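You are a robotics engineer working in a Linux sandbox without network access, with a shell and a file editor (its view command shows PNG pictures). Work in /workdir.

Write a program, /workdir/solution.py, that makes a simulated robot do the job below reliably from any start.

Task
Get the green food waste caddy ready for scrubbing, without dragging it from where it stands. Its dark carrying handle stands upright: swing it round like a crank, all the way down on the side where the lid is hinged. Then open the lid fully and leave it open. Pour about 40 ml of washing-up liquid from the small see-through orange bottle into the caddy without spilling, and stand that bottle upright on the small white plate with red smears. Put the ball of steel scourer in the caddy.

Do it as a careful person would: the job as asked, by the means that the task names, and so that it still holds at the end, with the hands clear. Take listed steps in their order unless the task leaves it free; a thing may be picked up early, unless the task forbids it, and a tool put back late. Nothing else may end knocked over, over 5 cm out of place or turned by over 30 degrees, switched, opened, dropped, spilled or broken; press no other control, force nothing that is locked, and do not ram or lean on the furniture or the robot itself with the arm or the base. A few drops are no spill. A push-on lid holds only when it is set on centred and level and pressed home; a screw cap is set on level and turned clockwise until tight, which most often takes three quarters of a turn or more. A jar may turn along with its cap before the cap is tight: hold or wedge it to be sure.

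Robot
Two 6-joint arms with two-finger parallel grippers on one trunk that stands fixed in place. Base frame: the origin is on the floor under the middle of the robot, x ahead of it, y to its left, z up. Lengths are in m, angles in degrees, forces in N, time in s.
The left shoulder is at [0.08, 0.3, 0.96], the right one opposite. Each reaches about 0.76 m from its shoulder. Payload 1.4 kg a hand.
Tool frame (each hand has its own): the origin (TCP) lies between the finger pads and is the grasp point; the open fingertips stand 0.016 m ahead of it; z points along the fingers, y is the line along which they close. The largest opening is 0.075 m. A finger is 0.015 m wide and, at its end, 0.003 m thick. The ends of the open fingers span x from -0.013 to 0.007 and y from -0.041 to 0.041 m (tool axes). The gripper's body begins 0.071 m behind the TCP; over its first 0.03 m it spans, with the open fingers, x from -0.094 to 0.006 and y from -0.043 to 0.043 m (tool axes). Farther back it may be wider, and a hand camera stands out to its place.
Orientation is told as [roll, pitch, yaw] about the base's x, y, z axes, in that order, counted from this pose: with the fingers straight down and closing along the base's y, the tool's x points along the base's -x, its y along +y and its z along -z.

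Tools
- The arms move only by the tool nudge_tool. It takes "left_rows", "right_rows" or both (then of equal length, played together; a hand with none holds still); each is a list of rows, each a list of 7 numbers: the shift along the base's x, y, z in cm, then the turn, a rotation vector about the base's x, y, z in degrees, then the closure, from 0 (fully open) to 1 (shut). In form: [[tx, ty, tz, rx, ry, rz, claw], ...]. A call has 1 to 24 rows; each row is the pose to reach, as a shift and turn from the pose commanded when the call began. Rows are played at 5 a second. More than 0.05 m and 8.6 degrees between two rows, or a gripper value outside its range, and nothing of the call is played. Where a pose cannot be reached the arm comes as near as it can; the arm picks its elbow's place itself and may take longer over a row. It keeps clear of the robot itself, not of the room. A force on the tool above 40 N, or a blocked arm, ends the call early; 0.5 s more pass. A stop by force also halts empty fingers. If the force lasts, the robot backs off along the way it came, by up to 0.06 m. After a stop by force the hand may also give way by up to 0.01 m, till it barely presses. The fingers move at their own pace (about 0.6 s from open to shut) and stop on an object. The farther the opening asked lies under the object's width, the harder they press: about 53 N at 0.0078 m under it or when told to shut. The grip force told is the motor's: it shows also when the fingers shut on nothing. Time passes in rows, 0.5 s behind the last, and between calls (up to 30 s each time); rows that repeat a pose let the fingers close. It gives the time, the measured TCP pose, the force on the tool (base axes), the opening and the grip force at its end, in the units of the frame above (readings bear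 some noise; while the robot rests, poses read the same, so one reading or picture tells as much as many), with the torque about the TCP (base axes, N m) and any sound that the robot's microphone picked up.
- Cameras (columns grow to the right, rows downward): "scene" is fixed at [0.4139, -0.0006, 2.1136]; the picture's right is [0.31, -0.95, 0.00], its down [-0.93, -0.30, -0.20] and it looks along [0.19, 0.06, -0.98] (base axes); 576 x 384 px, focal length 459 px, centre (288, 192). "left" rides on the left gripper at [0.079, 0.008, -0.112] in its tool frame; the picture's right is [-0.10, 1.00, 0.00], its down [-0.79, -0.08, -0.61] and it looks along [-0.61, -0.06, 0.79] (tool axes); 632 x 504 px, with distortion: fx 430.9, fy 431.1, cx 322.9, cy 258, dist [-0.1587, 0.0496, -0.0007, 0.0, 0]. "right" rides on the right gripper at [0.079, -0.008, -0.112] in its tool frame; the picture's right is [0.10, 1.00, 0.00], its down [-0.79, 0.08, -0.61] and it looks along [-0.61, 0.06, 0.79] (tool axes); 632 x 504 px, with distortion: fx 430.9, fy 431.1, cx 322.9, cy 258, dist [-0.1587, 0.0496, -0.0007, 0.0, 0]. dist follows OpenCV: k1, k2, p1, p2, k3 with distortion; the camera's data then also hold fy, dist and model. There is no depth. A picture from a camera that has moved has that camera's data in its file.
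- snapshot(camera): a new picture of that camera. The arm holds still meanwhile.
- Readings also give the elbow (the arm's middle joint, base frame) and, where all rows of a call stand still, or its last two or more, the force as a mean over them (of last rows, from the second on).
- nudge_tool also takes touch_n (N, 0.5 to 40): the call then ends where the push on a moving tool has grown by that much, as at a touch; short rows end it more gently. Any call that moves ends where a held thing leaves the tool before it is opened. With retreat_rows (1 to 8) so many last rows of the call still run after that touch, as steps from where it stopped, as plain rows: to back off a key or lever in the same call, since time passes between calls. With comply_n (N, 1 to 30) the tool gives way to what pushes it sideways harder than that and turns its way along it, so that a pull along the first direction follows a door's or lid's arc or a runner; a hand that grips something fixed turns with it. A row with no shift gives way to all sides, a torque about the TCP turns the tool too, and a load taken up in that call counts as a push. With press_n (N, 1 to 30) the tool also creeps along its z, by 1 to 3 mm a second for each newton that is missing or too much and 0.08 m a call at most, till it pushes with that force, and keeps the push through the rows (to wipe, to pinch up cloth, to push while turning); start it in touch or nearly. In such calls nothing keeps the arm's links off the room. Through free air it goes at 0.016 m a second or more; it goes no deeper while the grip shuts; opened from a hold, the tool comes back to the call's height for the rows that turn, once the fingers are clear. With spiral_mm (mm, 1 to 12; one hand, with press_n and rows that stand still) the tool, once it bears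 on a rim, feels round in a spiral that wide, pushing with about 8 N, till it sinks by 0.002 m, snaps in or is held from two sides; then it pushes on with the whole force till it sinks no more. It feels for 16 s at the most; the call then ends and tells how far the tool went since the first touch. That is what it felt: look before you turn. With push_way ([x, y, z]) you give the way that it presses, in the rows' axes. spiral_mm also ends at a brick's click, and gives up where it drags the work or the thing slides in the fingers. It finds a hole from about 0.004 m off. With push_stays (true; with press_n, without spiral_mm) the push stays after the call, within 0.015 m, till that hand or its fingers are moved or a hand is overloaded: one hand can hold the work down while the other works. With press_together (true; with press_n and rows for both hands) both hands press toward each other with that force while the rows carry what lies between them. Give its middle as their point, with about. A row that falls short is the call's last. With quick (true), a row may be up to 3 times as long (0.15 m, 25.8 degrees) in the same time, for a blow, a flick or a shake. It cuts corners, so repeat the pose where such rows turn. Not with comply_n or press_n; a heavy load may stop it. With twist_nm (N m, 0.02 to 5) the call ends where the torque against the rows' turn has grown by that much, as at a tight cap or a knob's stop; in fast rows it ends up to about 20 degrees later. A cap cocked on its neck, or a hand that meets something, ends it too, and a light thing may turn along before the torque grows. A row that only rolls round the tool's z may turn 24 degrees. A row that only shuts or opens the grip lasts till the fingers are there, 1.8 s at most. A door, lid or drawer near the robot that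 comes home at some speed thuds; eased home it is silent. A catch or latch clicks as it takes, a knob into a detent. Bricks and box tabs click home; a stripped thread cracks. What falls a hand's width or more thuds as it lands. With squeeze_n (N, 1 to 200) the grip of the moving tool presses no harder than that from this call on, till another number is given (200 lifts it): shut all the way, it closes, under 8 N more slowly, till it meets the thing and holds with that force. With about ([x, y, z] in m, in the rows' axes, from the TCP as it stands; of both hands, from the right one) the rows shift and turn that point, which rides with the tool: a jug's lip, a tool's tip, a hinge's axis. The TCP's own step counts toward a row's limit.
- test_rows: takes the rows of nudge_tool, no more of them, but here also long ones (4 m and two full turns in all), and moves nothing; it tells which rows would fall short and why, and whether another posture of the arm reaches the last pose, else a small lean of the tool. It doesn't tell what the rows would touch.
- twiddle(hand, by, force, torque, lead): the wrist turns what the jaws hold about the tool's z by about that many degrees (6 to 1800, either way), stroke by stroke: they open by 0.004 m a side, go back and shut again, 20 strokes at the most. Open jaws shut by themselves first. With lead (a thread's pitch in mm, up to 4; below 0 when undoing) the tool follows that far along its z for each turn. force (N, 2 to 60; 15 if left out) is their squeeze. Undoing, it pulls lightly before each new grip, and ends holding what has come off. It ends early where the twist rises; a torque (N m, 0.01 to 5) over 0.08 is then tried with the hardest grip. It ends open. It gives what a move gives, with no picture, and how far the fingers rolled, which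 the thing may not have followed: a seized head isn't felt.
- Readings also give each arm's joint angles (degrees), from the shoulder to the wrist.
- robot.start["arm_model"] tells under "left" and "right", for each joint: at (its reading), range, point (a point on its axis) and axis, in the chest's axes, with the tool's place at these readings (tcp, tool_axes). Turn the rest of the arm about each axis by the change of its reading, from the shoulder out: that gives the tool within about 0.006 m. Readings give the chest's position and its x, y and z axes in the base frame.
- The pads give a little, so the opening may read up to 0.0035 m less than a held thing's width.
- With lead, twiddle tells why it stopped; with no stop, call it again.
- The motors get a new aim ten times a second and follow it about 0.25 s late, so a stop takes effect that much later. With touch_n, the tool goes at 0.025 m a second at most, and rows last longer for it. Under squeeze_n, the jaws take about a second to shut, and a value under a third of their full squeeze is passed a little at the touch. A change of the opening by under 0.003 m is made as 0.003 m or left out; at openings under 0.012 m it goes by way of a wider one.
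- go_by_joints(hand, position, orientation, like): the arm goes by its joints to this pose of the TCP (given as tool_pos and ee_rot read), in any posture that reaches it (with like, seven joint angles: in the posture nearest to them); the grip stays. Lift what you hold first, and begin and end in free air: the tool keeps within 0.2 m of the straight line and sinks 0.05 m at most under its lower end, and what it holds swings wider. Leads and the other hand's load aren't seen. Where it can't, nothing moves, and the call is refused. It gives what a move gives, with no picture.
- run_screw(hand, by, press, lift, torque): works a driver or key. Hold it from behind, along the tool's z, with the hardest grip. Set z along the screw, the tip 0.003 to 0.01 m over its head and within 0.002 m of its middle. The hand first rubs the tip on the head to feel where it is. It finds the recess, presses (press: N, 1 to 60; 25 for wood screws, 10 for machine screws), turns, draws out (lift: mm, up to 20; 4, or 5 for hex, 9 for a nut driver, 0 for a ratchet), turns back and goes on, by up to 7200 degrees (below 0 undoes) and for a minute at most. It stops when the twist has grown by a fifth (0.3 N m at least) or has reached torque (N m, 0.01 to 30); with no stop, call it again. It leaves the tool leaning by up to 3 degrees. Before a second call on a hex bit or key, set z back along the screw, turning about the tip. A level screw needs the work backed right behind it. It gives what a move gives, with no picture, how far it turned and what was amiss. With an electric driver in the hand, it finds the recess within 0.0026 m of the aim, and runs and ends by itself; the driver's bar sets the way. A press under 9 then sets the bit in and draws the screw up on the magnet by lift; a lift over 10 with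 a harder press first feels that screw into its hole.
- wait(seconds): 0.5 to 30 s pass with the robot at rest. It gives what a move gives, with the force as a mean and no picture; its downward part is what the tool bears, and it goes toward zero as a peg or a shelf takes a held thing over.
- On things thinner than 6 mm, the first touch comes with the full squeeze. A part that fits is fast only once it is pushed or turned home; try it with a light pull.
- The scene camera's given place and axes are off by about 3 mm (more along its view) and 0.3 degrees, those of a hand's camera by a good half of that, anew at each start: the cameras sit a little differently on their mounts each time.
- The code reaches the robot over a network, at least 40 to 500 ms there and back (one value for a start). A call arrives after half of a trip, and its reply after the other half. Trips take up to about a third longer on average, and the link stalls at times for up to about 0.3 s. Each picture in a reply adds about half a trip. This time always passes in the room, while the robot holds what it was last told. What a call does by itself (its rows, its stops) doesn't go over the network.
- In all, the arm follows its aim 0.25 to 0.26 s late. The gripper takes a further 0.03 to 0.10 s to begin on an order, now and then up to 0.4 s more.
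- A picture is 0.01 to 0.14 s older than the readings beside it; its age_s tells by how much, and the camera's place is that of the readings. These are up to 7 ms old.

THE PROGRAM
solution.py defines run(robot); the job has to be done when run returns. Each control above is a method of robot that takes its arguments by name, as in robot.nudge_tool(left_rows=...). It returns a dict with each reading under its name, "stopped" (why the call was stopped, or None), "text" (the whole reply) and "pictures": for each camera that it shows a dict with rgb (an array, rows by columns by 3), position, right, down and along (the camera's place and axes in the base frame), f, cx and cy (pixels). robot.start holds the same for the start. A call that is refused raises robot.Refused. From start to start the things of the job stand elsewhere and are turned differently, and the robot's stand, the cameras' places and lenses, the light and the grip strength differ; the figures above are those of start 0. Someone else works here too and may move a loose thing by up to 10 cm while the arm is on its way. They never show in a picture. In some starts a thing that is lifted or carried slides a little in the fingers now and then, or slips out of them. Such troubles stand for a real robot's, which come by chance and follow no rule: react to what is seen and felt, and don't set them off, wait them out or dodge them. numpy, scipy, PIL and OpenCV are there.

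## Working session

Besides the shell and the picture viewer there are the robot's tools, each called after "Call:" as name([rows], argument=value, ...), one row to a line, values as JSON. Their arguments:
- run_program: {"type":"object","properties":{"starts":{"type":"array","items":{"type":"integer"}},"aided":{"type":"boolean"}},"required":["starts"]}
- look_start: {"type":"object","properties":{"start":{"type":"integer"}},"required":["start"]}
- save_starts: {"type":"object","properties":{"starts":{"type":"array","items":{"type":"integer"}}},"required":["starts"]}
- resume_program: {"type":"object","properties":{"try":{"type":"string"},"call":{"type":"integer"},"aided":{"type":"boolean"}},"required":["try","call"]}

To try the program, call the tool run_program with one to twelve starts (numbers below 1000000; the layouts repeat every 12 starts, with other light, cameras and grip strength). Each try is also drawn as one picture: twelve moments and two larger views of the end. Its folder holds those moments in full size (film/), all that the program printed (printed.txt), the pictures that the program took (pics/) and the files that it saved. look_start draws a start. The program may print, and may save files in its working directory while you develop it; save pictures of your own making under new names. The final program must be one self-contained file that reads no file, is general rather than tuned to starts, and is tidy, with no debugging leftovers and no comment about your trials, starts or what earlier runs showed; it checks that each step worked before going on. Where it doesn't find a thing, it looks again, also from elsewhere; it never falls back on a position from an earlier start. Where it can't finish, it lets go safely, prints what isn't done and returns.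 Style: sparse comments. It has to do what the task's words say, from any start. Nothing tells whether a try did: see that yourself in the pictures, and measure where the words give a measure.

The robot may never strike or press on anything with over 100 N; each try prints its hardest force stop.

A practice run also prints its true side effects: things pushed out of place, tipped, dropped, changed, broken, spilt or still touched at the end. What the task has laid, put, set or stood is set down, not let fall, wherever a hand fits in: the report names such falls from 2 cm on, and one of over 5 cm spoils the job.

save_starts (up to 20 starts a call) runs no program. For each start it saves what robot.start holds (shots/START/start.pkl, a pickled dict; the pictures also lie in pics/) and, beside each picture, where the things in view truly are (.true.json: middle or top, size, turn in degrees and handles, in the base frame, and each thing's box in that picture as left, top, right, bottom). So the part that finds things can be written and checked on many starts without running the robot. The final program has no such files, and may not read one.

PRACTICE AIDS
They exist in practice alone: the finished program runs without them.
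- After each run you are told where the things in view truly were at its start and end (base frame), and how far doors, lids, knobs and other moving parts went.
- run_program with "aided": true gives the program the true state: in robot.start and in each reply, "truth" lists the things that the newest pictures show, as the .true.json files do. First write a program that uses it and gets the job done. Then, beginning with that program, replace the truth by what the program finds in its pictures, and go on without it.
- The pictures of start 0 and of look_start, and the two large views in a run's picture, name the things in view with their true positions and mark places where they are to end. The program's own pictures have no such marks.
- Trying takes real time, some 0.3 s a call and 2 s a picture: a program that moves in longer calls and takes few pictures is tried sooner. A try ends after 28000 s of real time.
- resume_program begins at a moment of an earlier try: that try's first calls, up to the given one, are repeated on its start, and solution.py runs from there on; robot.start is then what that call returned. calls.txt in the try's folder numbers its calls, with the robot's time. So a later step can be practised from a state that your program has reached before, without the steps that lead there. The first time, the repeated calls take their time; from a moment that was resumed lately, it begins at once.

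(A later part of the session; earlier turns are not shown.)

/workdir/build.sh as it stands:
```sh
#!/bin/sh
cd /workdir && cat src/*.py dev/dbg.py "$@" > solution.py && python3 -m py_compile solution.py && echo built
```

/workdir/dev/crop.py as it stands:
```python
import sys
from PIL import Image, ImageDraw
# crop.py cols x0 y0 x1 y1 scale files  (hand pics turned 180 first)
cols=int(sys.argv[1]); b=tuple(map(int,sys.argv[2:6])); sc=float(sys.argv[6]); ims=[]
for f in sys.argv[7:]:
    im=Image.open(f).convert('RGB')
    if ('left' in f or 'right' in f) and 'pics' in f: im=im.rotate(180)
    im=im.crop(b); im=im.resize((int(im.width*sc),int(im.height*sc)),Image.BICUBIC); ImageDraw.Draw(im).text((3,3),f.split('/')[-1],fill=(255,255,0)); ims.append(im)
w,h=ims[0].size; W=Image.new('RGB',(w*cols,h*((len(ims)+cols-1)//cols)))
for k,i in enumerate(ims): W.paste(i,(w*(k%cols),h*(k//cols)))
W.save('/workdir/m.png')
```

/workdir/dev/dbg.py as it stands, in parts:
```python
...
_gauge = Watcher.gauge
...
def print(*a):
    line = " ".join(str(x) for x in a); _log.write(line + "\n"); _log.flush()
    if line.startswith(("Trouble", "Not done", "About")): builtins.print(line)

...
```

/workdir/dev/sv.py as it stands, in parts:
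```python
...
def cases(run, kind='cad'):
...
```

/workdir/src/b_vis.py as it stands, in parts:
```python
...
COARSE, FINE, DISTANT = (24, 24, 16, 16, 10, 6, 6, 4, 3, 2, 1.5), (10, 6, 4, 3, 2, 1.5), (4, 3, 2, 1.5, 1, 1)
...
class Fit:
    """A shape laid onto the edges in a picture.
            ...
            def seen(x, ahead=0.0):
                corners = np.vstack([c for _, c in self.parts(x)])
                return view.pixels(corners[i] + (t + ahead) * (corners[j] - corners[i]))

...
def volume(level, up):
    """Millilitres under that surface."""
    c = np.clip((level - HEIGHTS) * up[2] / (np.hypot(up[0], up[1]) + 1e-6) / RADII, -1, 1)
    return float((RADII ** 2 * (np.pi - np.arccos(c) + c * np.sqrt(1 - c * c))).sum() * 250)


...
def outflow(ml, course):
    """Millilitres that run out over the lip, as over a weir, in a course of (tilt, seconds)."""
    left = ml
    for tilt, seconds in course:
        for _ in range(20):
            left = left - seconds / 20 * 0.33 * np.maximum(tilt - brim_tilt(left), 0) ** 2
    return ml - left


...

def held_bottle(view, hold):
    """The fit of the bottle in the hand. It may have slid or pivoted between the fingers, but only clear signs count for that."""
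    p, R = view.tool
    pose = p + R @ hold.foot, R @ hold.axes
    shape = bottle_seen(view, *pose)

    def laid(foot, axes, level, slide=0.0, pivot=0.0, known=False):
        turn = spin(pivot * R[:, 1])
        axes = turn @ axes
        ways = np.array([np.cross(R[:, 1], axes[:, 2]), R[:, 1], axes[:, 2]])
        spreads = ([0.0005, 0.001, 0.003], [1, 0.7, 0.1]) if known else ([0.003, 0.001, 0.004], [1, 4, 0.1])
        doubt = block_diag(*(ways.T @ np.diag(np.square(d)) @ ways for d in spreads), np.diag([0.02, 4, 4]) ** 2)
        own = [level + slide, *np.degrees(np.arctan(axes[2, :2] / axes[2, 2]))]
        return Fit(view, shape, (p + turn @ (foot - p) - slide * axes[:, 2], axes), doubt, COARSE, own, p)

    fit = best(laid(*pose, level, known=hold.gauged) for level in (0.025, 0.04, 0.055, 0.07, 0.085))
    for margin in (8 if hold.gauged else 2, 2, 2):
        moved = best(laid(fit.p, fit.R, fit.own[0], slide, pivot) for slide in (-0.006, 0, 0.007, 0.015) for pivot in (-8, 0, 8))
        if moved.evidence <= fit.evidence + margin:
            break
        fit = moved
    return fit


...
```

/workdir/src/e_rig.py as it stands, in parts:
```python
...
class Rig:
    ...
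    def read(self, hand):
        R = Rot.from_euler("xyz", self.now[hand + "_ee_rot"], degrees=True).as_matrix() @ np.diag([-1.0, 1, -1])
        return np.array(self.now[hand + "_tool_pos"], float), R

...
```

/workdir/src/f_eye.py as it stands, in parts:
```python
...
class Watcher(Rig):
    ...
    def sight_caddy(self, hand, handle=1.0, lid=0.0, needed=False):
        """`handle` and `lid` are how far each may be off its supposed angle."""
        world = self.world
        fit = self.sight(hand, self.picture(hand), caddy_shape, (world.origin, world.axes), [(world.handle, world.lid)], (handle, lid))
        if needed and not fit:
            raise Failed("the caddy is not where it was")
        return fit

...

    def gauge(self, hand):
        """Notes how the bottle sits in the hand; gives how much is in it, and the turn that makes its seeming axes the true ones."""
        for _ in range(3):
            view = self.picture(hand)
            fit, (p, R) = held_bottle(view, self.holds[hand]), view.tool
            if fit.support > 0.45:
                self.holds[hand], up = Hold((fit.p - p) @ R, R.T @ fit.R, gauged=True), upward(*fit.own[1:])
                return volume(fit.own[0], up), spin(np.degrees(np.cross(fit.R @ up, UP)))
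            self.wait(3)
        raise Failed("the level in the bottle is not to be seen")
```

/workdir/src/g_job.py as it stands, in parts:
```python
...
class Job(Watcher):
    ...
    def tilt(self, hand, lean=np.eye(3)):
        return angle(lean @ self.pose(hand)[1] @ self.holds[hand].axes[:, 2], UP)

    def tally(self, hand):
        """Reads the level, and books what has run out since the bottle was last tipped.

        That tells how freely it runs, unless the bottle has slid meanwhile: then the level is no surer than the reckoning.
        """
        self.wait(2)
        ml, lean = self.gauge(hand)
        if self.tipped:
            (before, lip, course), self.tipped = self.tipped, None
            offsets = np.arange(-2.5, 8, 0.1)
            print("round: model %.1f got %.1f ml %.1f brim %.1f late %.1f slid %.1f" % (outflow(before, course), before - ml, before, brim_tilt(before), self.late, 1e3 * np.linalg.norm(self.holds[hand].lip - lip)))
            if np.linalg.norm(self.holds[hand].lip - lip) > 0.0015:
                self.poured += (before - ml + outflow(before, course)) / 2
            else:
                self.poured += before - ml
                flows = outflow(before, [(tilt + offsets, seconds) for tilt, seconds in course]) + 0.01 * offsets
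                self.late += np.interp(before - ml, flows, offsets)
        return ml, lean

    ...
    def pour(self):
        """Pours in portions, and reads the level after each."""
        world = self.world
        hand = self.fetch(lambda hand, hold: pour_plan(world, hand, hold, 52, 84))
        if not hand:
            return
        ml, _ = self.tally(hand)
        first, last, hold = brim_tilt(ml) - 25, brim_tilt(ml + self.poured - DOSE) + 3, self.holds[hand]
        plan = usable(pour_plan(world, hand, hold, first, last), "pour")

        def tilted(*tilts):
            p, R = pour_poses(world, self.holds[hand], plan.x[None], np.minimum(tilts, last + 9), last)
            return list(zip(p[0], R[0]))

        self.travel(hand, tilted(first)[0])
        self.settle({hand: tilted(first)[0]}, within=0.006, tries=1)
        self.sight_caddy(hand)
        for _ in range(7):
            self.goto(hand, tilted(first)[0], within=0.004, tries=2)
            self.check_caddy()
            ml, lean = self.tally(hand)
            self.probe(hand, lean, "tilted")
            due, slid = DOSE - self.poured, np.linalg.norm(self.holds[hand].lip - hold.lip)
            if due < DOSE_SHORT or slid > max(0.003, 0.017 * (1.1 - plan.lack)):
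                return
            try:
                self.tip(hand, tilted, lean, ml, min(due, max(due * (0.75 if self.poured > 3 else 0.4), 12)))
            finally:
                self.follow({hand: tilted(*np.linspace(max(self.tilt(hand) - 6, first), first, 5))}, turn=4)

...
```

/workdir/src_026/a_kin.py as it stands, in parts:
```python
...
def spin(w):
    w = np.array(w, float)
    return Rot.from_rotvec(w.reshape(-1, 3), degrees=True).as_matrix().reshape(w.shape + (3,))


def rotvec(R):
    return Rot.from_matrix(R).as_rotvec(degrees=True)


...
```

Call:
run_program(starts=[48,53,55], aided=true)

```text
start 48: the program ran to its end; ended at 115 s after 71 calls; force stops 0; side effects: spilled 43 ml or g; soap bottle is still touched; something was spilt; picture: runs/037_start48/film.png
truly, at the start (base frame, m): food waste caddy handle middle [0.691, 0.137, 1.105], turned to 0.0 degrees (shut -94.0, open 94.0); food waste caddy lid middle [0.69, 0.136, 1.065], turned to -0.0 degrees (shut 0.0, open 108.0); washing-up liquid bottle middle [0.638, -0.152, 0.969], turned 17.0 degrees; side plate middle [0.454, -0.181, 0.91], turned 5.0 degrees; steel scourer middle [0.516, 0.335, 0.912], turned 87.0 degrees; right pan cupboard door middle [0.402, 0.116, 0.51], turned to 0.0 degrees (shut 0.0, open 108.0); crumpled paper towel middle [0.751, -0.267, 0.918], its own corners [[0.705, -0.213, 0.9], [0.807, -0.304, 0.892], [0.825, -0.269, 0.9], [0.715, -0.204, 0.902]], 55% lying open
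truly, at the end (base frame, m): food waste caddy handle middle [0.691, 0.137, 1.105], turned to 0.0 degrees (shut -94.0, open 94.0); food waste caddy lid middle [0.69, 0.136, 1.065], turned to -0.0 degrees (shut 0.0, open 108.0); washing-up liquid bottle middle [0.37, -0.42, 1.114], turned 38.0 degrees; food waste caddy middle [0.691, 0.137, 0.979], turned -39.0 degrees; side plate middle [0.454, -0.181, 0.91], turned 5.0 degrees; steel scourer middle [0.516, 0.335, 0.912], turned 87.0 degrees; crumpled paper towel middle [0.751, -0.267, 0.918], its own corners [[0.705, -0.213, 0.9], [0.807, -0.304, 0.892], [0.825, -0.269, 0.9], [0.715, -0.204, 0.902]], 55% lying open; soap pump middle [0.753, -0.196, 1.056], slid to -0.0 (shut 0.0, open 0.009)
truly, parts that move: food waste caddy handle turns from -94 (shut) to 94 (open) degrees: 0 at the start, 0 to 0 on the way, 0 at the end; food waste caddy lid turns from 0 (shut) to 108 (open) degrees: -0 at the start, -0 to -0 on the way, -0 at the end; right pan cupboard door turns from 0 (shut) to 108 (open) degrees: 0 at the start, 0 to 0 on the way, 0 at the end; soap pump slides from 0 (shut) to 9 (open) mm: -0 at the start, -0 to -0 on the way, -0 at the end
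About upright 281.9
About 41.6
About upright 242.1

start 53: the program ran to its end; ended at 104 s after 64 calls; force stops 0; side effects: spilled 42 ml or g; soap bottle is still touched; something was spilt; picture: runs/037_start53/film.png
truly, at the start (base frame, m): food waste caddy handle middle [0.515, 0.024, 1.105], turned to 0.0 degrees (shut -94.0, open 94.0); food waste caddy lid middle [0.516, 0.025, 1.065], turned to -0.0 degrees (shut 0.0, open 108.0); washing-up liquid bottle middle [0.588, -0.332, 0.969], turned 103.0 degrees; food waste caddy middle [0.516, 0.024, 0.979], turned 177.0 degrees; side plate middle [0.43, -0.3, 0.91], turned -90.0 degrees; steel scourer middle [0.395, 0.235, 0.912], turned 93.0 degrees
truly, at the end (base frame, m): food waste caddy handle middle [0.515, 0.024, 1.105], turned to 0.0 degrees (shut -94.0, open 94.0); food waste caddy lid middle [0.516, 0.025, 1.065], turned to -0.0 degrees (shut 0.0, open 108.0); washing-up liquid bottle middle [0.373, -0.415, 1.113], turned 54.0 degrees; food waste caddy middle [0.516, 0.024, 0.979], turned 177.0 degrees; side plate middle [0.43, -0.3, 0.91], turned -90.0 degrees; steel scourer middle [0.395, 0.235, 0.912], turned 93.0 degrees; soap pump middle [0.703, -0.296, 1.056], slid to -0.0 (shut 0.0, open 0.009); crumpled paper towel middle [0.701, -0.367, 0.918], its own corners [[0.655, -0.313, 0.9], [0.757, -0.404, 0.892], [0.775, -0.369, 0.9], [0.665, -0.304, 0.902]], 55% lying open; clear soap dispenser middle [0.708, -0.291, 0.972], turned -70.0 degrees; powder lid middle [0.717, -0.195, 1.124], turned -18.0 degrees; scouring powder canister middle [0.717, -0.195, 1.013], turned -18.0 degrees; creased paper towel middle [0.779, -0.337, 0.932], its own corners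 [[0.775, -0.275, 0.9], [0.812, -0.366, 0.9], [0.831, -0.389, 0.961], [0.761, -0.297, 0.973]], 29% lying open
truly, parts that move: food waste caddy handle turns from -94 (shut) to 94 (open) degrees: 0 at the start, 0 to 0 on the way, 0 at the end; food waste caddy lid turns from 0 (shut) to 108 (open) degrees: -0 at the start, -0 to -0 on the way, -0 at the end; soap pump slides from 0 (shut) to 9 (open) mm: -0 at the start, -0 to -0 on the way, -0 at the end; hot tap turns from 0 (shut) to 90 (open) degrees: 0 at the start, 0 to 0 on the way, 0 at the end; swivel spout turns from 0 (shut) to 80 (open) degrees: 0 at the start, 0 to 0 on the way, 0 at the end
About upright 255.7
About 40.8
About upright 214.9

start 55: the program ran to its end; ended at 94 s after 56 calls; force stops 0; side effects: spilled 60 ml or g; soap bottle is still touched; something was spilt; picture: runs/037_start55/film.png
truly, at the start (base frame, m): food waste caddy handle middle [0.629, 0.091, 1.105], turned to 0.0 degrees (shut -94.0, open 94.0); food waste caddy lid middle [0.63, 0.09, 1.065], turned to -0.0 degrees (shut 0.0, open 108.0); washing-up liquid bottle middle [0.603, -0.241, 0.969], turned -4.0 degrees; food waste caddy middle [0.629, 0.09, 0.979], turned 72.0 degrees; side plate middle [0.418, -0.187, 0.91], turned 166.0 degrees; steel scourer middle [0.544, 0.264, 0.912], turned 82.0 degrees
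truly, at the end (base frame, m): food waste caddy handle middle [0.629, 0.091, 1.105], turned to 0.0 degrees (shut -94.0, open 94.0); food waste caddy lid middle [0.63, 0.09, 1.065], turned to -0.0 degrees (shut 0.0, open 108.0); washing-up liquid bottle middle [0.376, -0.419, 1.117], turned -40.0 degrees; food waste caddy middle [0.629, 0.09, 0.979], turned 72.0 degrees; side plate middle [0.418, -0.187, 0.91], turned 166.0 degrees; steel scourer middle [0.544, 0.264, 0.912], turned 82.0 degrees; soap pump middle [0.703, -0.196, 1.056], slid to -0.0 (shut 0.0, open 0.009); crumpled paper towel middle [0.701, -0.267, 0.918], its own corners [[0.655, -0.213, 0.9], [0.757, -0.304, 0.892], [0.775, -0.269, 0.9], [0.665, -0.204, 0.902]], 55% lying open; hot tap middle [0.756, -0.572, 1.15], turned to 0.0 degrees (shut 0.0, open 90.0); clear soap dispenser middle [0.708, -0.191, 0.972], turned -70.0 degrees; swivel spout middle [0.734, -0.615, 1.269], turned to 0.0 degrees (shut 0.0, open 80.0)
truly, parts that move: food waste caddy handle turns from -94 (shut) to 94 (open) degrees: 0 at the start, 0 to 0 on the way, 0 at the end; food waste caddy lid turns from 0 (shut) to 108 (open) degrees: -0 at the start, -0 to -0 on the way, -0 at the end; soap pump slides from 0 (shut) to 9 (open) mm: -0 at the start, -0 to -0 on the way, -0 at the end; swivel spout turns from 0 (shut) to 80 (open) degrees: 0 at the start, 0 to 0 on the way, 0 at the end; cold tap turns from 0 (shut) to 90 (open) degrees: 0 at the start, 0 to 0 on the way, 0 at the end; hot tap turns from 0 (shut) to 90 (open) degrees: 0 at the start, 0 to 0 on the way, 0 at the end
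About upright 246.1
About 53.8
About upright 189.9
```

```bash
cd /workdir && for s in 48 53 55; do echo "== $s"; cut -c1-210 runs/037_start$s/log.txt | grep  "gauge\|probe\|round\|Trouble" ; done; grep -n "nudge" runs/037_start55/moves.txt | awk '$2>40 && $2<92' | cut -c1-150
```

```text
== 48
#7 t35 gauge sup 0.80 tcp [ 1.2  0.2 57.8 19.5] lev 87.4 ml 281.9 tilt 1.4 (thought 1.8) gap 66.2
#8 t43 gauge sup 0.82 tcp [ 1.3  0.2 57.9 19.5] lev 87.3 ml 281.8 tilt 1.4 (thought 1.9) gap 66.2
#9 t54 gauge sup 0.77 tcp [ 1.3  0.4 57.8 19.7] lev 90.9 ml 283.5 tilt 47.9 (thought 48.1) gap 66.2
  probe true [48] seeming 48.0 leaned 47.8 tilted
  probe true [76] seeming 75.8 leaned 75.6 course 73.8/0.9 75.3/0.8 76.1/0.8 76.1/0.9 76.1/0.8
#10 t70 gauge sup 0.79 tcp [ 1.2  0.4 57.9 19.7] lev 83.8 ml 264.9 tilt 47.5 (thought 47.5) gap 66.2
round: model 15.4 got 18.6 ml 283.5 brim 71.4 late 0.5 slid 0.2
  probe true [48] seeming 47.5 leaned 47.4 tilted
  probe true [78] seeming 77.2 leaned 77.2 course 74.8/0.8 77.3/0.8 77.9/0.8 78.2/0.8 78.2/0.8 78.2/0.8
#11 t87 gauge sup 0.78 tcp [ 1.2  0.3 57.9 19.7] lev 78.6 ml 250.0 tilt 47.2 (thought 47.2) gap 66.2
round: model 16.2 got 14.9 ml 264.9 brim 73.8 late 1.0 slid 0.1
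  probe true [48] seeming 47.2 leaned 47.2 tilted
  probe true [78] seeming 77.3 leaned 77.3 course 74.5/0.8 77.4/0.9 77.6/0.8 77.6/0.8 78.2/0.8 78.2/0.8
#12 t103 gauge sup 0.78 tcp [ 1.2  0.1 57.9 19.7] lev 75.8 ml 241.9 tilt 47.0 (thought 47.0) gap 66.2
round: model 6.6 got 8.1 ml 250.0 brim 75.4 late 0.8 slid 0.3
  probe true [47] seeming 46.9 leaned 46.8 tilted
#13 t115 gauge sup 0.80 tcp [ 1.2  0.2 58.  19.6] lev 75.2 ml 242.1 tilt 1.8 (thought 1.7) gap 66.2
== 53
#7 t28 gauge sup 0.74 tcp [ 2.4 -0.2 66.5 19.3] lev 79.4 ml 255.7 tilt 1.0 (thought 1.4) gap 67.3
#8 t37 gauge sup 0.74 tcp [ 2.5 -0.2 66.5 19.2] lev 79.4 ml 255.7 tilt 1.1 (thought 1.5) gap 67.3
#9 t47 gauge sup 0.69 tcp [ 2.4  0.2 66.7 19.5] lev 81.5 ml 257.2 tilt 50.6 (thought 50.2) gap 67.3
  probe true [50] seeming 50.2 leaned 50.6 tilted
  probe true [78] seeming 78.1 leaned 78.4 course 76.4/0.8 77.7/0.8 78.5/0.8 78.9/0.8 78.9/0.8 78.9/0.8
#10 t63 gauge sup 0.68 tcp [ 2.3  0.2 66.8 19.8] lev 77.9 ml 247.0 tilt 50.2 (thought 49.8) gap 67.3
round: model 15.3 got 10.2 ml 257.2 brim 74.7 late 0.5 slid 0.4
  probe true [50] seeming 49.9 leaned 50.3 tilted
  probe true [82] seeming 81.9 leaned 82.3 course 76.3/0.8 78.8/0.8 80.5/0.8 81.5/1.0 81.9/0.8
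#11 t79 gauge sup 0.69 tcp [ 2.4  0.2 66.9 19.9] lev 71.5 ml 227.9 tilt 50.9 (thought 50.5) gap 67.3
round: model 22.4 got 19.1 ml 247.0 brim 75.8 late -0.4 slid 0.2
  probe true [50] seeming 50.5 leaned 50.9 tilted
  probe true [81] seeming 81.7 leaned 82.1 course 75.8/0.8 79.1/0.8 81.1/0.8 81.2/0.8 81.2/0.8 81.2/0.8
#12 t95 gauge sup 0.69 tcp [ 2.4  0.2 66.9 20. ] lev 67.7 ml 216.3 tilt 50.9 (thought 50.4) gap 67.3
round: model 10.6 got 11.5 ml 227.9 brim 77.7 late -0.9 slid 0.2
  probe true [50] seeming 50.5 leaned 51.0 tilted
#13 t104 gauge sup 0.74 tcp [ 2.5 -0.2 66.6 19.7] lev 67.0 ml 214.9 tilt 1.1 (thought 1.3) gap 67.3
== 55
#7 t32 gauge sup 0.72 tcp [ 0.2  0.  68.7 25.4] lev 76.5 ml 246.1 tilt 4.3 (thought 3.9) gap 66.3
#8 t40 gauge sup 0.73 tcp [ 0.3  0.  68.6 25.4] lev 76.4 ml 245.9 tilt 4.3 (thought 4.0) gap 66.3
#9 t50 gauge sup 0.54 tcp [ 0.4 -0.5 68.5 25.2] lev 78.3 ml 247.2 tilt 52.2 (thought 51.0) gap 66.3
  probe true [52] seeming 51.1 leaned 52.2 tilted
  probe true [80] seeming 78.6 leaned 79.7 course 76.6/0.9 79.5/0.8 79.9/0.8 80.2/0.9 80.2/0.8 80.2/0.8
#10 t66 gauge sup 0.53 tcp [ 0.5 -0.5 68.5 25.1] lev 76.7 ml 243.3 tilt 51.0 (thought 51.9) gap 66.3
round: model 17.0 got 3.9 ml 247.2 brim 75.7 late 0.5 slid 0.1
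  probe true [53] seeming 52.0 leaned 51.1 tilted
  probe true [86] seeming 85.1 leaned 84.1 course 78.9/0.9 81.5/0.8 82.2/0.9 82.2/0.8 82.2/0.9
#11 t84 gauge sup 0.53 tcp [ 0.4 -0.6 68.4 25.2] lev 60.5 ml 193.4 tilt 51.5 (thought 51.3) gap 66.3
round: model 26.5 got 50.0 ml 243.3 brim 76.1 late -2.0 slid 0.1
  probe true [52] seeming 51.4 leaned 51.6 tilted
#12 t94 gauge sup 0.67 tcp [ 0.4 -0.  68.2 25.2] lev 59.3 ml 189.9 tilt 0.3 (thought 1.0) gap 66.3
50:26 46.8 nudge_tool r n16 cmd [ 545. -317. 1161.] [ -1.7  47.1 -61.2] read [ 539. -317. 1146.] [ -1.   50.5 -59.8] F [-8.4, -2.0, -9.1] gap 66.3
51:27 47.7 nudge_tool r n1 cmd [ 545. -317. 1161.] [ -1.7  47.1 -61.2] read [ 539. -317. 1146.] [ -0.9  50.4 -59.6] F [-3.8, -0.9, -5.0] gap 66.3
57:30 55.0 nudge_tool r n8 cmd [ 543. -331. 1150.] [-23.7  44.1 -91.7] read [ 541. -328. 1128.] [-23.6  48.5 -92.3] F [2.0, -0.2, -0.4] gap 66.3
58:31 55.9 nudge_tool r n1 cmd [ 542. -332. 1145.] [-26.5  43.  -95.7] read [ 540. -329. 1118.] [-26.9  48.  -96.7] F [5.9, 1.9, -1.2] gap 66.3
59:32 56.7 nudge_tool r n1 cmd [ 542. -333. 1142.] [-29.   42.  -99.4] read [ 540. -330. 1118.] [ -29.    46.3 -100.3] F [7.9, 0.8, 1.2] gap 66.3
60:33 57.5 nudge_tool r n1 cmd [ 542. -333. 1142.] [ -29.4   41.8 -100. ] read [ 541. -330. 1117.] [ -29.4   46.3 -100.9] F [5.6, 1.0, 0.7] gap 66.3
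61:34 58.4 nudge_tool r n1 cmd [ 542. -333. 1141.] [ -29.6   41.7 -100.2] read [ 540. -330. 1118.] [ -29.7   46.1 -101.3] F [5.5, 1.3, 0.5] gap 66.3
62:35 59.2 nudge_tool r n1 cmd [ 542. -333. 1141.] [ -29.6   41.7 -100.2] read [ 540. -330. 1118.] [ -29.7   46.1 -101.3] F [5.7, 0.4, 0.2] gap 66.3
63:36 60.0 nudge_tool r n1 cmd [ 542. -333. 1141.] [ -29.6   41.7 -100.2] read [ 540. -330. 1118.] [ -29.7   46.1 -101.3] F [5.3, 0.7, 0.3] gap 66.3
64:37 62.1 nudge_tool r n7 cmd [ 544. -318. 1168.] [ -1.5  46.8 -61.5] read [ 538. -315. 1153.] [ -0.7  50.3 -60.9] F [-6.5, 0.8, -8.7] gap 66.3
65:38 62.9 nudge_tool r n1 cmd [ 544. -318. 1168.] [ -1.5  46.8 -61.5] read [ 538. -315. 1153.] [ -0.7  50.3 -60.9] F [-4.5, 0.2, -5.9] gap 66.3
66:39 63.8 nudge_tool r n1 cmd [ 546. -319. 1161.] [ -1.5  46.8 -61.5] read [ 541. -317. 1145.] [ -1.   50.8 -60.9] F [1.6, 0.9, -0.7] gap 66.3
72:42 71.7 nudge_tool r n10 cmd [ 544. -334. 1144.] [ -29.6   41.7 -100.3] read [ 543. -331. 1121.] [ -29.9   46.2 -101.2] F [5.7, 0.9, 0.9] gap 66.3
73:43 72.6 nudge_tool r n1 cmd [ 540. -334. 1140.] [ -32.1   40.4 -104. ] read [ 540. -332. 1116.] [ -32.2   44.6 -105.3] F [8.3, 2.6, 2.4] gap 66.3
74:44 73.4 nudge_tool r n1 cmd [ 540. -334. 1140.] [ -34.2   39.1 -107.1] read [ 540. -332. 1118.] [ -34.2   43.  -108.2] F [6.3, 0.7, 0.7] gap 66.3
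75:45 74.3 nudge_tool r n1 cmd [ 540. -335. 1141.] [ -34.6   38.8 -107.8] read [ 540. -332. 1117.] [ -34.8   42.8 -109.1] F [4.9, 1.9, -0.3] gap 66.3
76:46 75.1 nudge_tool r n1 cmd [ 540. -335. 1141.] [ -34.7   38.8 -107.8] read [ 540. -332. 1117.] [ -34.8   42.8 -109.1] F [4.9, -0.7, -0.9] gap 66.3
77:47 76.0 nudge_tool r n1 cmd [ 540. -335. 1141.] [ -34.7   38.8 -107.9] read [ 540. -332. 1117.] [ -34.8   42.8 -109.1] F [5.0, 2.4, -1.0] gap 66.3
78:48 78.6 nudge_tool r n9 cmd [ 543. -318. 1170.] [ -1.4  46.8 -61.4] read [ 538. -315. 1156.] [ -0.9  49.7 -60.9] F [-9.4, -0.7, -10.3] gap 66.3
79:49 79.4 nudge_tool r n1 cmd [ 543. -318. 1170.] [ -1.4  46.8 -61.4] read [ 538. -315. 1157.] [ -0.8  49.7 -60.8] F [-4.2, -0.3, -6.1] gap 66.3
80:50 80.5 nudge_tool r n2 cmd [ 545. -319. 1159.] [ -1.4  46.8 -61.4] read [ 543. -316. 1138.] [ -1.1  51.  -61.1] F [7.3, 0.9, 2.5] gap 66.3
81:51 81.3 nudge_tool r n1 cmd [ 543. -319. 1168.] [ -1.4  46.  -60.2] read [ 541. -316. 1149.] [ -0.8  49.8 -59.9] F [6.8, 1.3, 2.8] gap 66.3
87:54 90.0 nudge_tool r n15 cmd [ 385. -418. 1127.] [-15.8  23.8  -0.1] read [ 380. -417. 1109.] [-16.1  28.   -0.1] F [3.3, 0.7, 1.5] gap 66.3
```

```bash
cd /workdir && python3 dev/crop.py 3 150 60 520 504 1.15 runs/037_start55/fit009* runs/037_start55/fit010* runs/037_start55/fit011*; cat dev/g2.py | head -40
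```

```text
exec(open('/workdir/dev/all.py').read())
np.set_printoptions(precision=1,suppress=True,linewidth=200)
def hv(f,hand,gap,mount): return hand_view(load(f),hand,gap,mount,lambda *p:p)
def mk(h,d): R=aim([0,d,0]); return Hold(-h*UP@R,R.T)
def spread(R,axes,s=(.003,.001,.004),r=(1.,4,.1)):
    ax=axes[:,2]; y=R[:,1]; d=np.cross(y,ax); A=np.array([d,y,ax]).T
    return block_diag(A@np.diag(np.square(s))@A.T,A@np.diag(np.square(r))@A.T,np.diag(np.square([.02,4,4])))
SETS=[('020_start48','left',['102','108','117','121'],mk(.084,18)),('020_start49','right',['095'],mk(.066,20)),('022_start49','right',['126','134','138','151','159','174'],mk(.066,20)),('015_start11','right',['097','104','114','140','146'],mk(.066,20))]
def views():
    for run,hand,ids,hold in SETS:
        mount=mount_of(hv(pics(run,hand)[0],hand,.0749,0),.0749)
        for i in ids: yield run,i,hv(f'/workdir/runs/{run}/pics/{i}_{hand}.png',hand,.0664,mount),hold
def wide(v,hold,hs=(.066,.076,.086),dips=(10,20,30)):
    p,R=v.tool; F=[]
    for h in hs:
      for dip in dips:
        hold=mk(h,dip); axes=R@hold.axes; foot=p+R@hold.foot; up=UP@axes; sl=np.degrees(np.arctan(up[:2]/up[2]))
        F+= [Fit(v,bottle_seen(v,foot,axes),(foot,axes),spread(R,axes),COARSE,[l,*sl],p) for l in (.045,.075)]
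    return sorted(F,key=lambda f:-f.evidence)
def tell(v,fit):
    p,R=v.tool; up=upward(*fit.own[1:3])
    return 'ev %.0f sup %.2f tcp %s dip %.1f ml %.1f tilt %.1f lean %.1f'%(fit.evidence,fit.support,1e3*(p-fit.p)@fit.R,np.degrees(np.arcsin(-fit.R[:,2]@R[:,2])),volume(fit.own[0],up),angle(up,UP),angle(up,UP)-angle(fit.R[:,2],UP))
```

View /workdir/m.png

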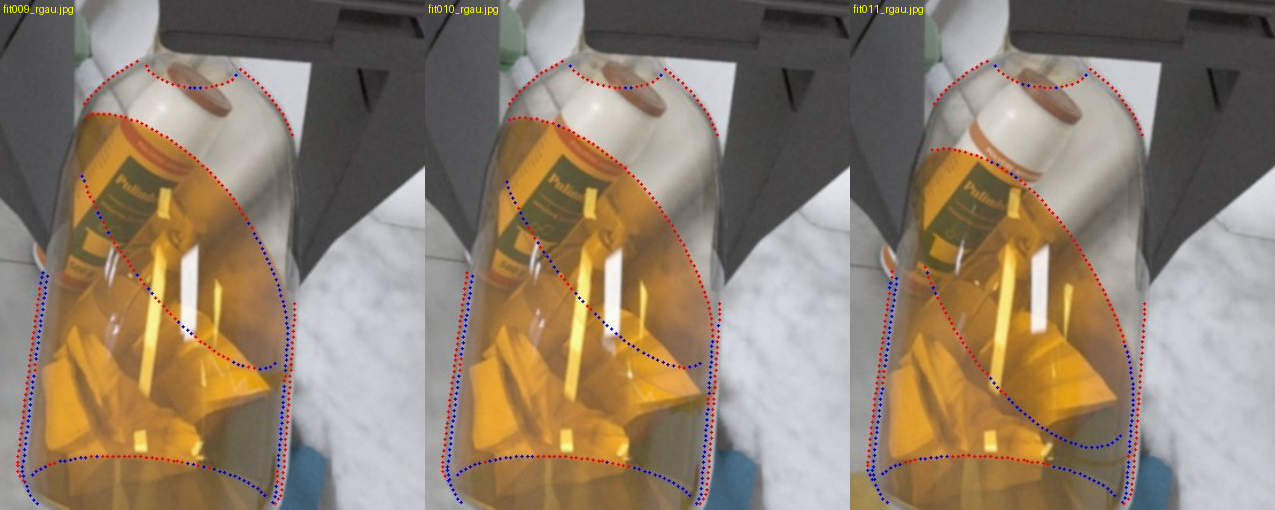

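```bash
cd /workdir && python3 - <<'EOF'
def sub(f, a, b):
    s = open(f).read(); assert s.count(a) == 1, (f, a, s.count(a)); open(f, 'w').write(s.replace(a, b))
V, E, J = 'src/b_vis.py', 'src/f_eye.py', 'src/g_job.py'
sub(V, '''def held_bottle(view, hold):
    """The fit of the bottle in the hand. It may have slid or pivoted between the fingers, but only clear signs count for that."""
''', '''def held_bottle(view, hold, lean=None):
    """The fit of the bottle in the hand. It may have slid or pivoted between the fingers, but only clear signs count for that.

    `lean` turns the hand's seeming axes into the true ones, if an earlier picture from the same pose has told it.
    """
''')
sub(V, '''    def laid(foot, axes, level, slide=0.0, pivot=0.0, known=False):
''', '''    def slopes(axes):
        up = (axes if lean is None else lean @ axes)[2]
        return np.degrees(np.arctan(up[:2] / up[2]))

    def laid(foot, axes, level, slide=0.0, pivot=0.0, known=False):
''')
sub(V, '''        doubt = block_diag(*(ways.T @ np.diag(np.square(d)) @ ways for d in spreads), np.diag([0.02, 4, 4]) ** 2)
        own = [level + slide, *np.degrees(np.arctan(axes[2, :2] / axes[2, 2]))]
        return Fit(view, shape, (p + turn @ (foot - p) - slide * axes[:, 2], axes), doubt, COARSE, own, p)
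''', '''        doubt = block_diag(*(ways.T @ np.diag(np.square(d)) @ ways for d in spreads), 0.02 ** 2, np.eye(2) * (1.5 if lean is None else 0.05) ** 2)
        tie = np.eye(9)
        tie[7:, 3:6] = np.transpose([slopes(nudge @ axes) - slopes(axes) for nudge in spin(np.eye(3))])
        return Fit(view, shape, (p + turn @ (foot - p) - slide * axes[:, 2], axes), tie @ doubt @ tie.T, COARSE, [level + slide, *slopes(axes)], p)
''')
sub(V, '''    """Millilitres under that surface."""''', '''    """Millilitres under that surface; the liquid looks a little narrower than the bore is."""''')
sub(V, '.sum() * 250)', '.sum() * 250 * 1.06)')
sub(V, 'seconds / 20 * 0.33 *', 'seconds / 20 * 0.35 *')
sub(E, 'def gauge(self, hand):', 'def gauge(self, hand, lean=None):')
sub(E, 'held_bottle(view, self.holds[hand])', 'held_bottle(view, self.holds[hand], lean)')
sub(J, 'def tally(self, hand):', 'def tally(self, hand, lean=None):')
sub(J, '        ml, lean = self.gauge(hand)\n', '        ml, lean = self.gauge(hand, lean)\n')
sub(J, '''        self.sight_caddy(hand)
        for _ in range(7):''', '''        self.sight_caddy(hand)
        lean = None
        for _ in range(7):''')
sub(J, 'ml, lean = self.tally(hand)\n', 'ml, lean = self.tally(hand, lean)\n')
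sub('dev/dbg.py', '''def gauge(self, hand):
    try: return _gauge(self, hand)''', '''def gauge(self, hand, lean=None):
    try: return _gauge(self, hand, lean)''')
EOF
cat > dev/gv.py <<'EOF'
# offline re-run of all gauges of runs, chaining hold and lean
_argv = __import__('sys').argv[1:]; __name__ = 'x'
exec(open('/workdir/dev/sv.py').read())
for run in _argv:
    out = []; lean = None; lastR = None; hold = None; seen = set(); lastn = -9
    for n, cam, j, f in cases(run, 'gau'):
        if n in seen: continue
        seen.add(n)
        if cam not in j.holds: continue
        if hold is not None and j.holds[cam].gauged: j.holds[cam] = hold
        R = j.read(cam)[1]
        if lastR is None or np.linalg.norm(rotvec(R @ lastR.T)) > 5 or not j.holds[cam].gauged: lean = None
        fixed = lean is not None
        j.wait = lambda s: None
        try: ml, lean = j.gauge(cam, lean)
        except Failed: out.append('%d:FAIL' % n); continue
        lastR = R; hold = j.holds[cam]; ft = last[0]
        tl = j.tilt(cam, lean)
        out.append('%s%.1f@%.0f[%.1f %d]' % ('=' * fixed, ml, tl, tl - j.tilt(cam), 1e3 * hold.height))
    print(run, ' '.join(out), flush=True)
EOF
(python3 dev/gv.py 037_start55 037_start48 037_start53 035_start58 035_start53 > /tmp/a.txt & python3 dev/gv.py 024_start63 024_start66 023_start52 023_start53 023_start56 023_start57 023_start58 > /tmp/b.txt; wait); cat /tmp/a.txt /tmp/b.txt
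```

```text
037_start55 261.0@5[0.4 68] =261.0@5[0.4 68] 266.8@51[-0.3 68] =256.0@51[-0.3 68] =210.2@51[-0.3 68] 202.6@0[-0.4 68]
037_start48 298.8@2[-0.5 57] =298.3@2[-0.4 57] 300.0@48[-0.2 57] =281.5@47[-0.2 57] =266.1@47[-0.2 57] =257.6@47[-0.2 57] 256.5@1[-0.2 57]
037_start53 270.7@1[-0.6 66] =270.9@1[-0.6 66] 272.6@51[0.3 66] =261.8@50[0.3 66] =241.1@51[0.3 66] =228.6@51[0.3 66] 227.8@1[-0.3 66]
035_start58 216.1@2[-0.0 66] 219.2@56[0.3 66] =209.9@56[0.3 66] =189.6@57[0.3 66] =176.5@56[0.3 66] 173.4@2[1.7 66] =173.3@2[1.7 66]
035_start53 272.7@1[0.2 64] 274.6@52[1.2 64] =262.5@51[1.2 64] =242.1@51[1.2 64] =231.9@51[1.2 64] 228.7@0[-0.7 64] =228.7@0[-0.7 64]
024_start63 275.0@2[0.1 64] 276.7@50[-0.5 64] =262.0@50[-0.5 64] =241.5@49[-0.5 64] =236.3@48[-0.5 64] 233.9@4[-0.2 65]
024_start66 222.6@1[-0.1 73] 222.8@56[-0.2 73] =210.2@55[-0.2 73] =189.4@55[-0.2 73] =180.5@56[-0.2 73] 180.1@2[0.8 73]
023_start52 140.0@16[-0.4 104] 193.3@10[0.0 126] 209.9@64[0.6 127] 213.9@1[-0.2 64] 214.6@5[-0.1 69] 215.4@56[-0.4 68] 210.6@1[0.1 70] 211.0@2[0.3 70] 218.1@57[-0.4 71] 190.2@4[-0.0 71] 199.4@57[-0.3 73] 42:FAIL
023_start53 272.7@1[0.1 63] 272.6@1[0.8 63] 273.8@49[-0.3 63] 250.4@3[1.8 63] 252.1@49[-0.4 63] 233.9@4[1.8 63] 235.0@50[-0.5 63] 230.5@4[1.7 63] 230.2@1[-0.2 63]
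023_start56 278.2@2[-0.3 70] 279.6@2[0.5 72] 281.9@50[-0.2 71] 270.8@1[-0.8 71] 276.1@1[0.3 65] =277.7@2[0.2 65] 279.0@49[-0.0 66] 277.1@2[1.6 66] 276.7@2[0.5 66] 278.6@51[-0.0 65] 253.3@2[0.6 66] 256.1@50[-0.0 66] 240.1@2[0.7 66] 243.3@50[0.0 66] 234.5@2[0.7 66] 234.8@2[1.3 66]
023_start57 233.6@2[-0.0 63] 233.6@2[1.8 63] 237.4@51[-0.7 65] 218.3@4[0.9 66] 219.4@54[-0.7 65] 209.9@4[0.8 65] 211.4@54[-0.6 65] 202.9@3[0.6 70] 201.8@5[0.2 75] 196.9@58[0.1 75] 198.8@2[0.7 74] 198.2@8[0.6 74] 211.9@59[1.3 77] 208.8@2[-0.8 77]
023_start58 216.3@1[-0.0 61] =219.4@1[0.0 62] 221.4@57[0.3 62] 199.9@2[1.3 62] 204.4@56[0.4 62] 185.2@1[0.6 62] 189.3@56[0.5 62] 173.7@1[1.0 62] 173.9@2[1.7 62]
```

```bash
cd /workdir && ./build.sh && rm -rf src_038 && cp -r src src_038
```

```text
built
```

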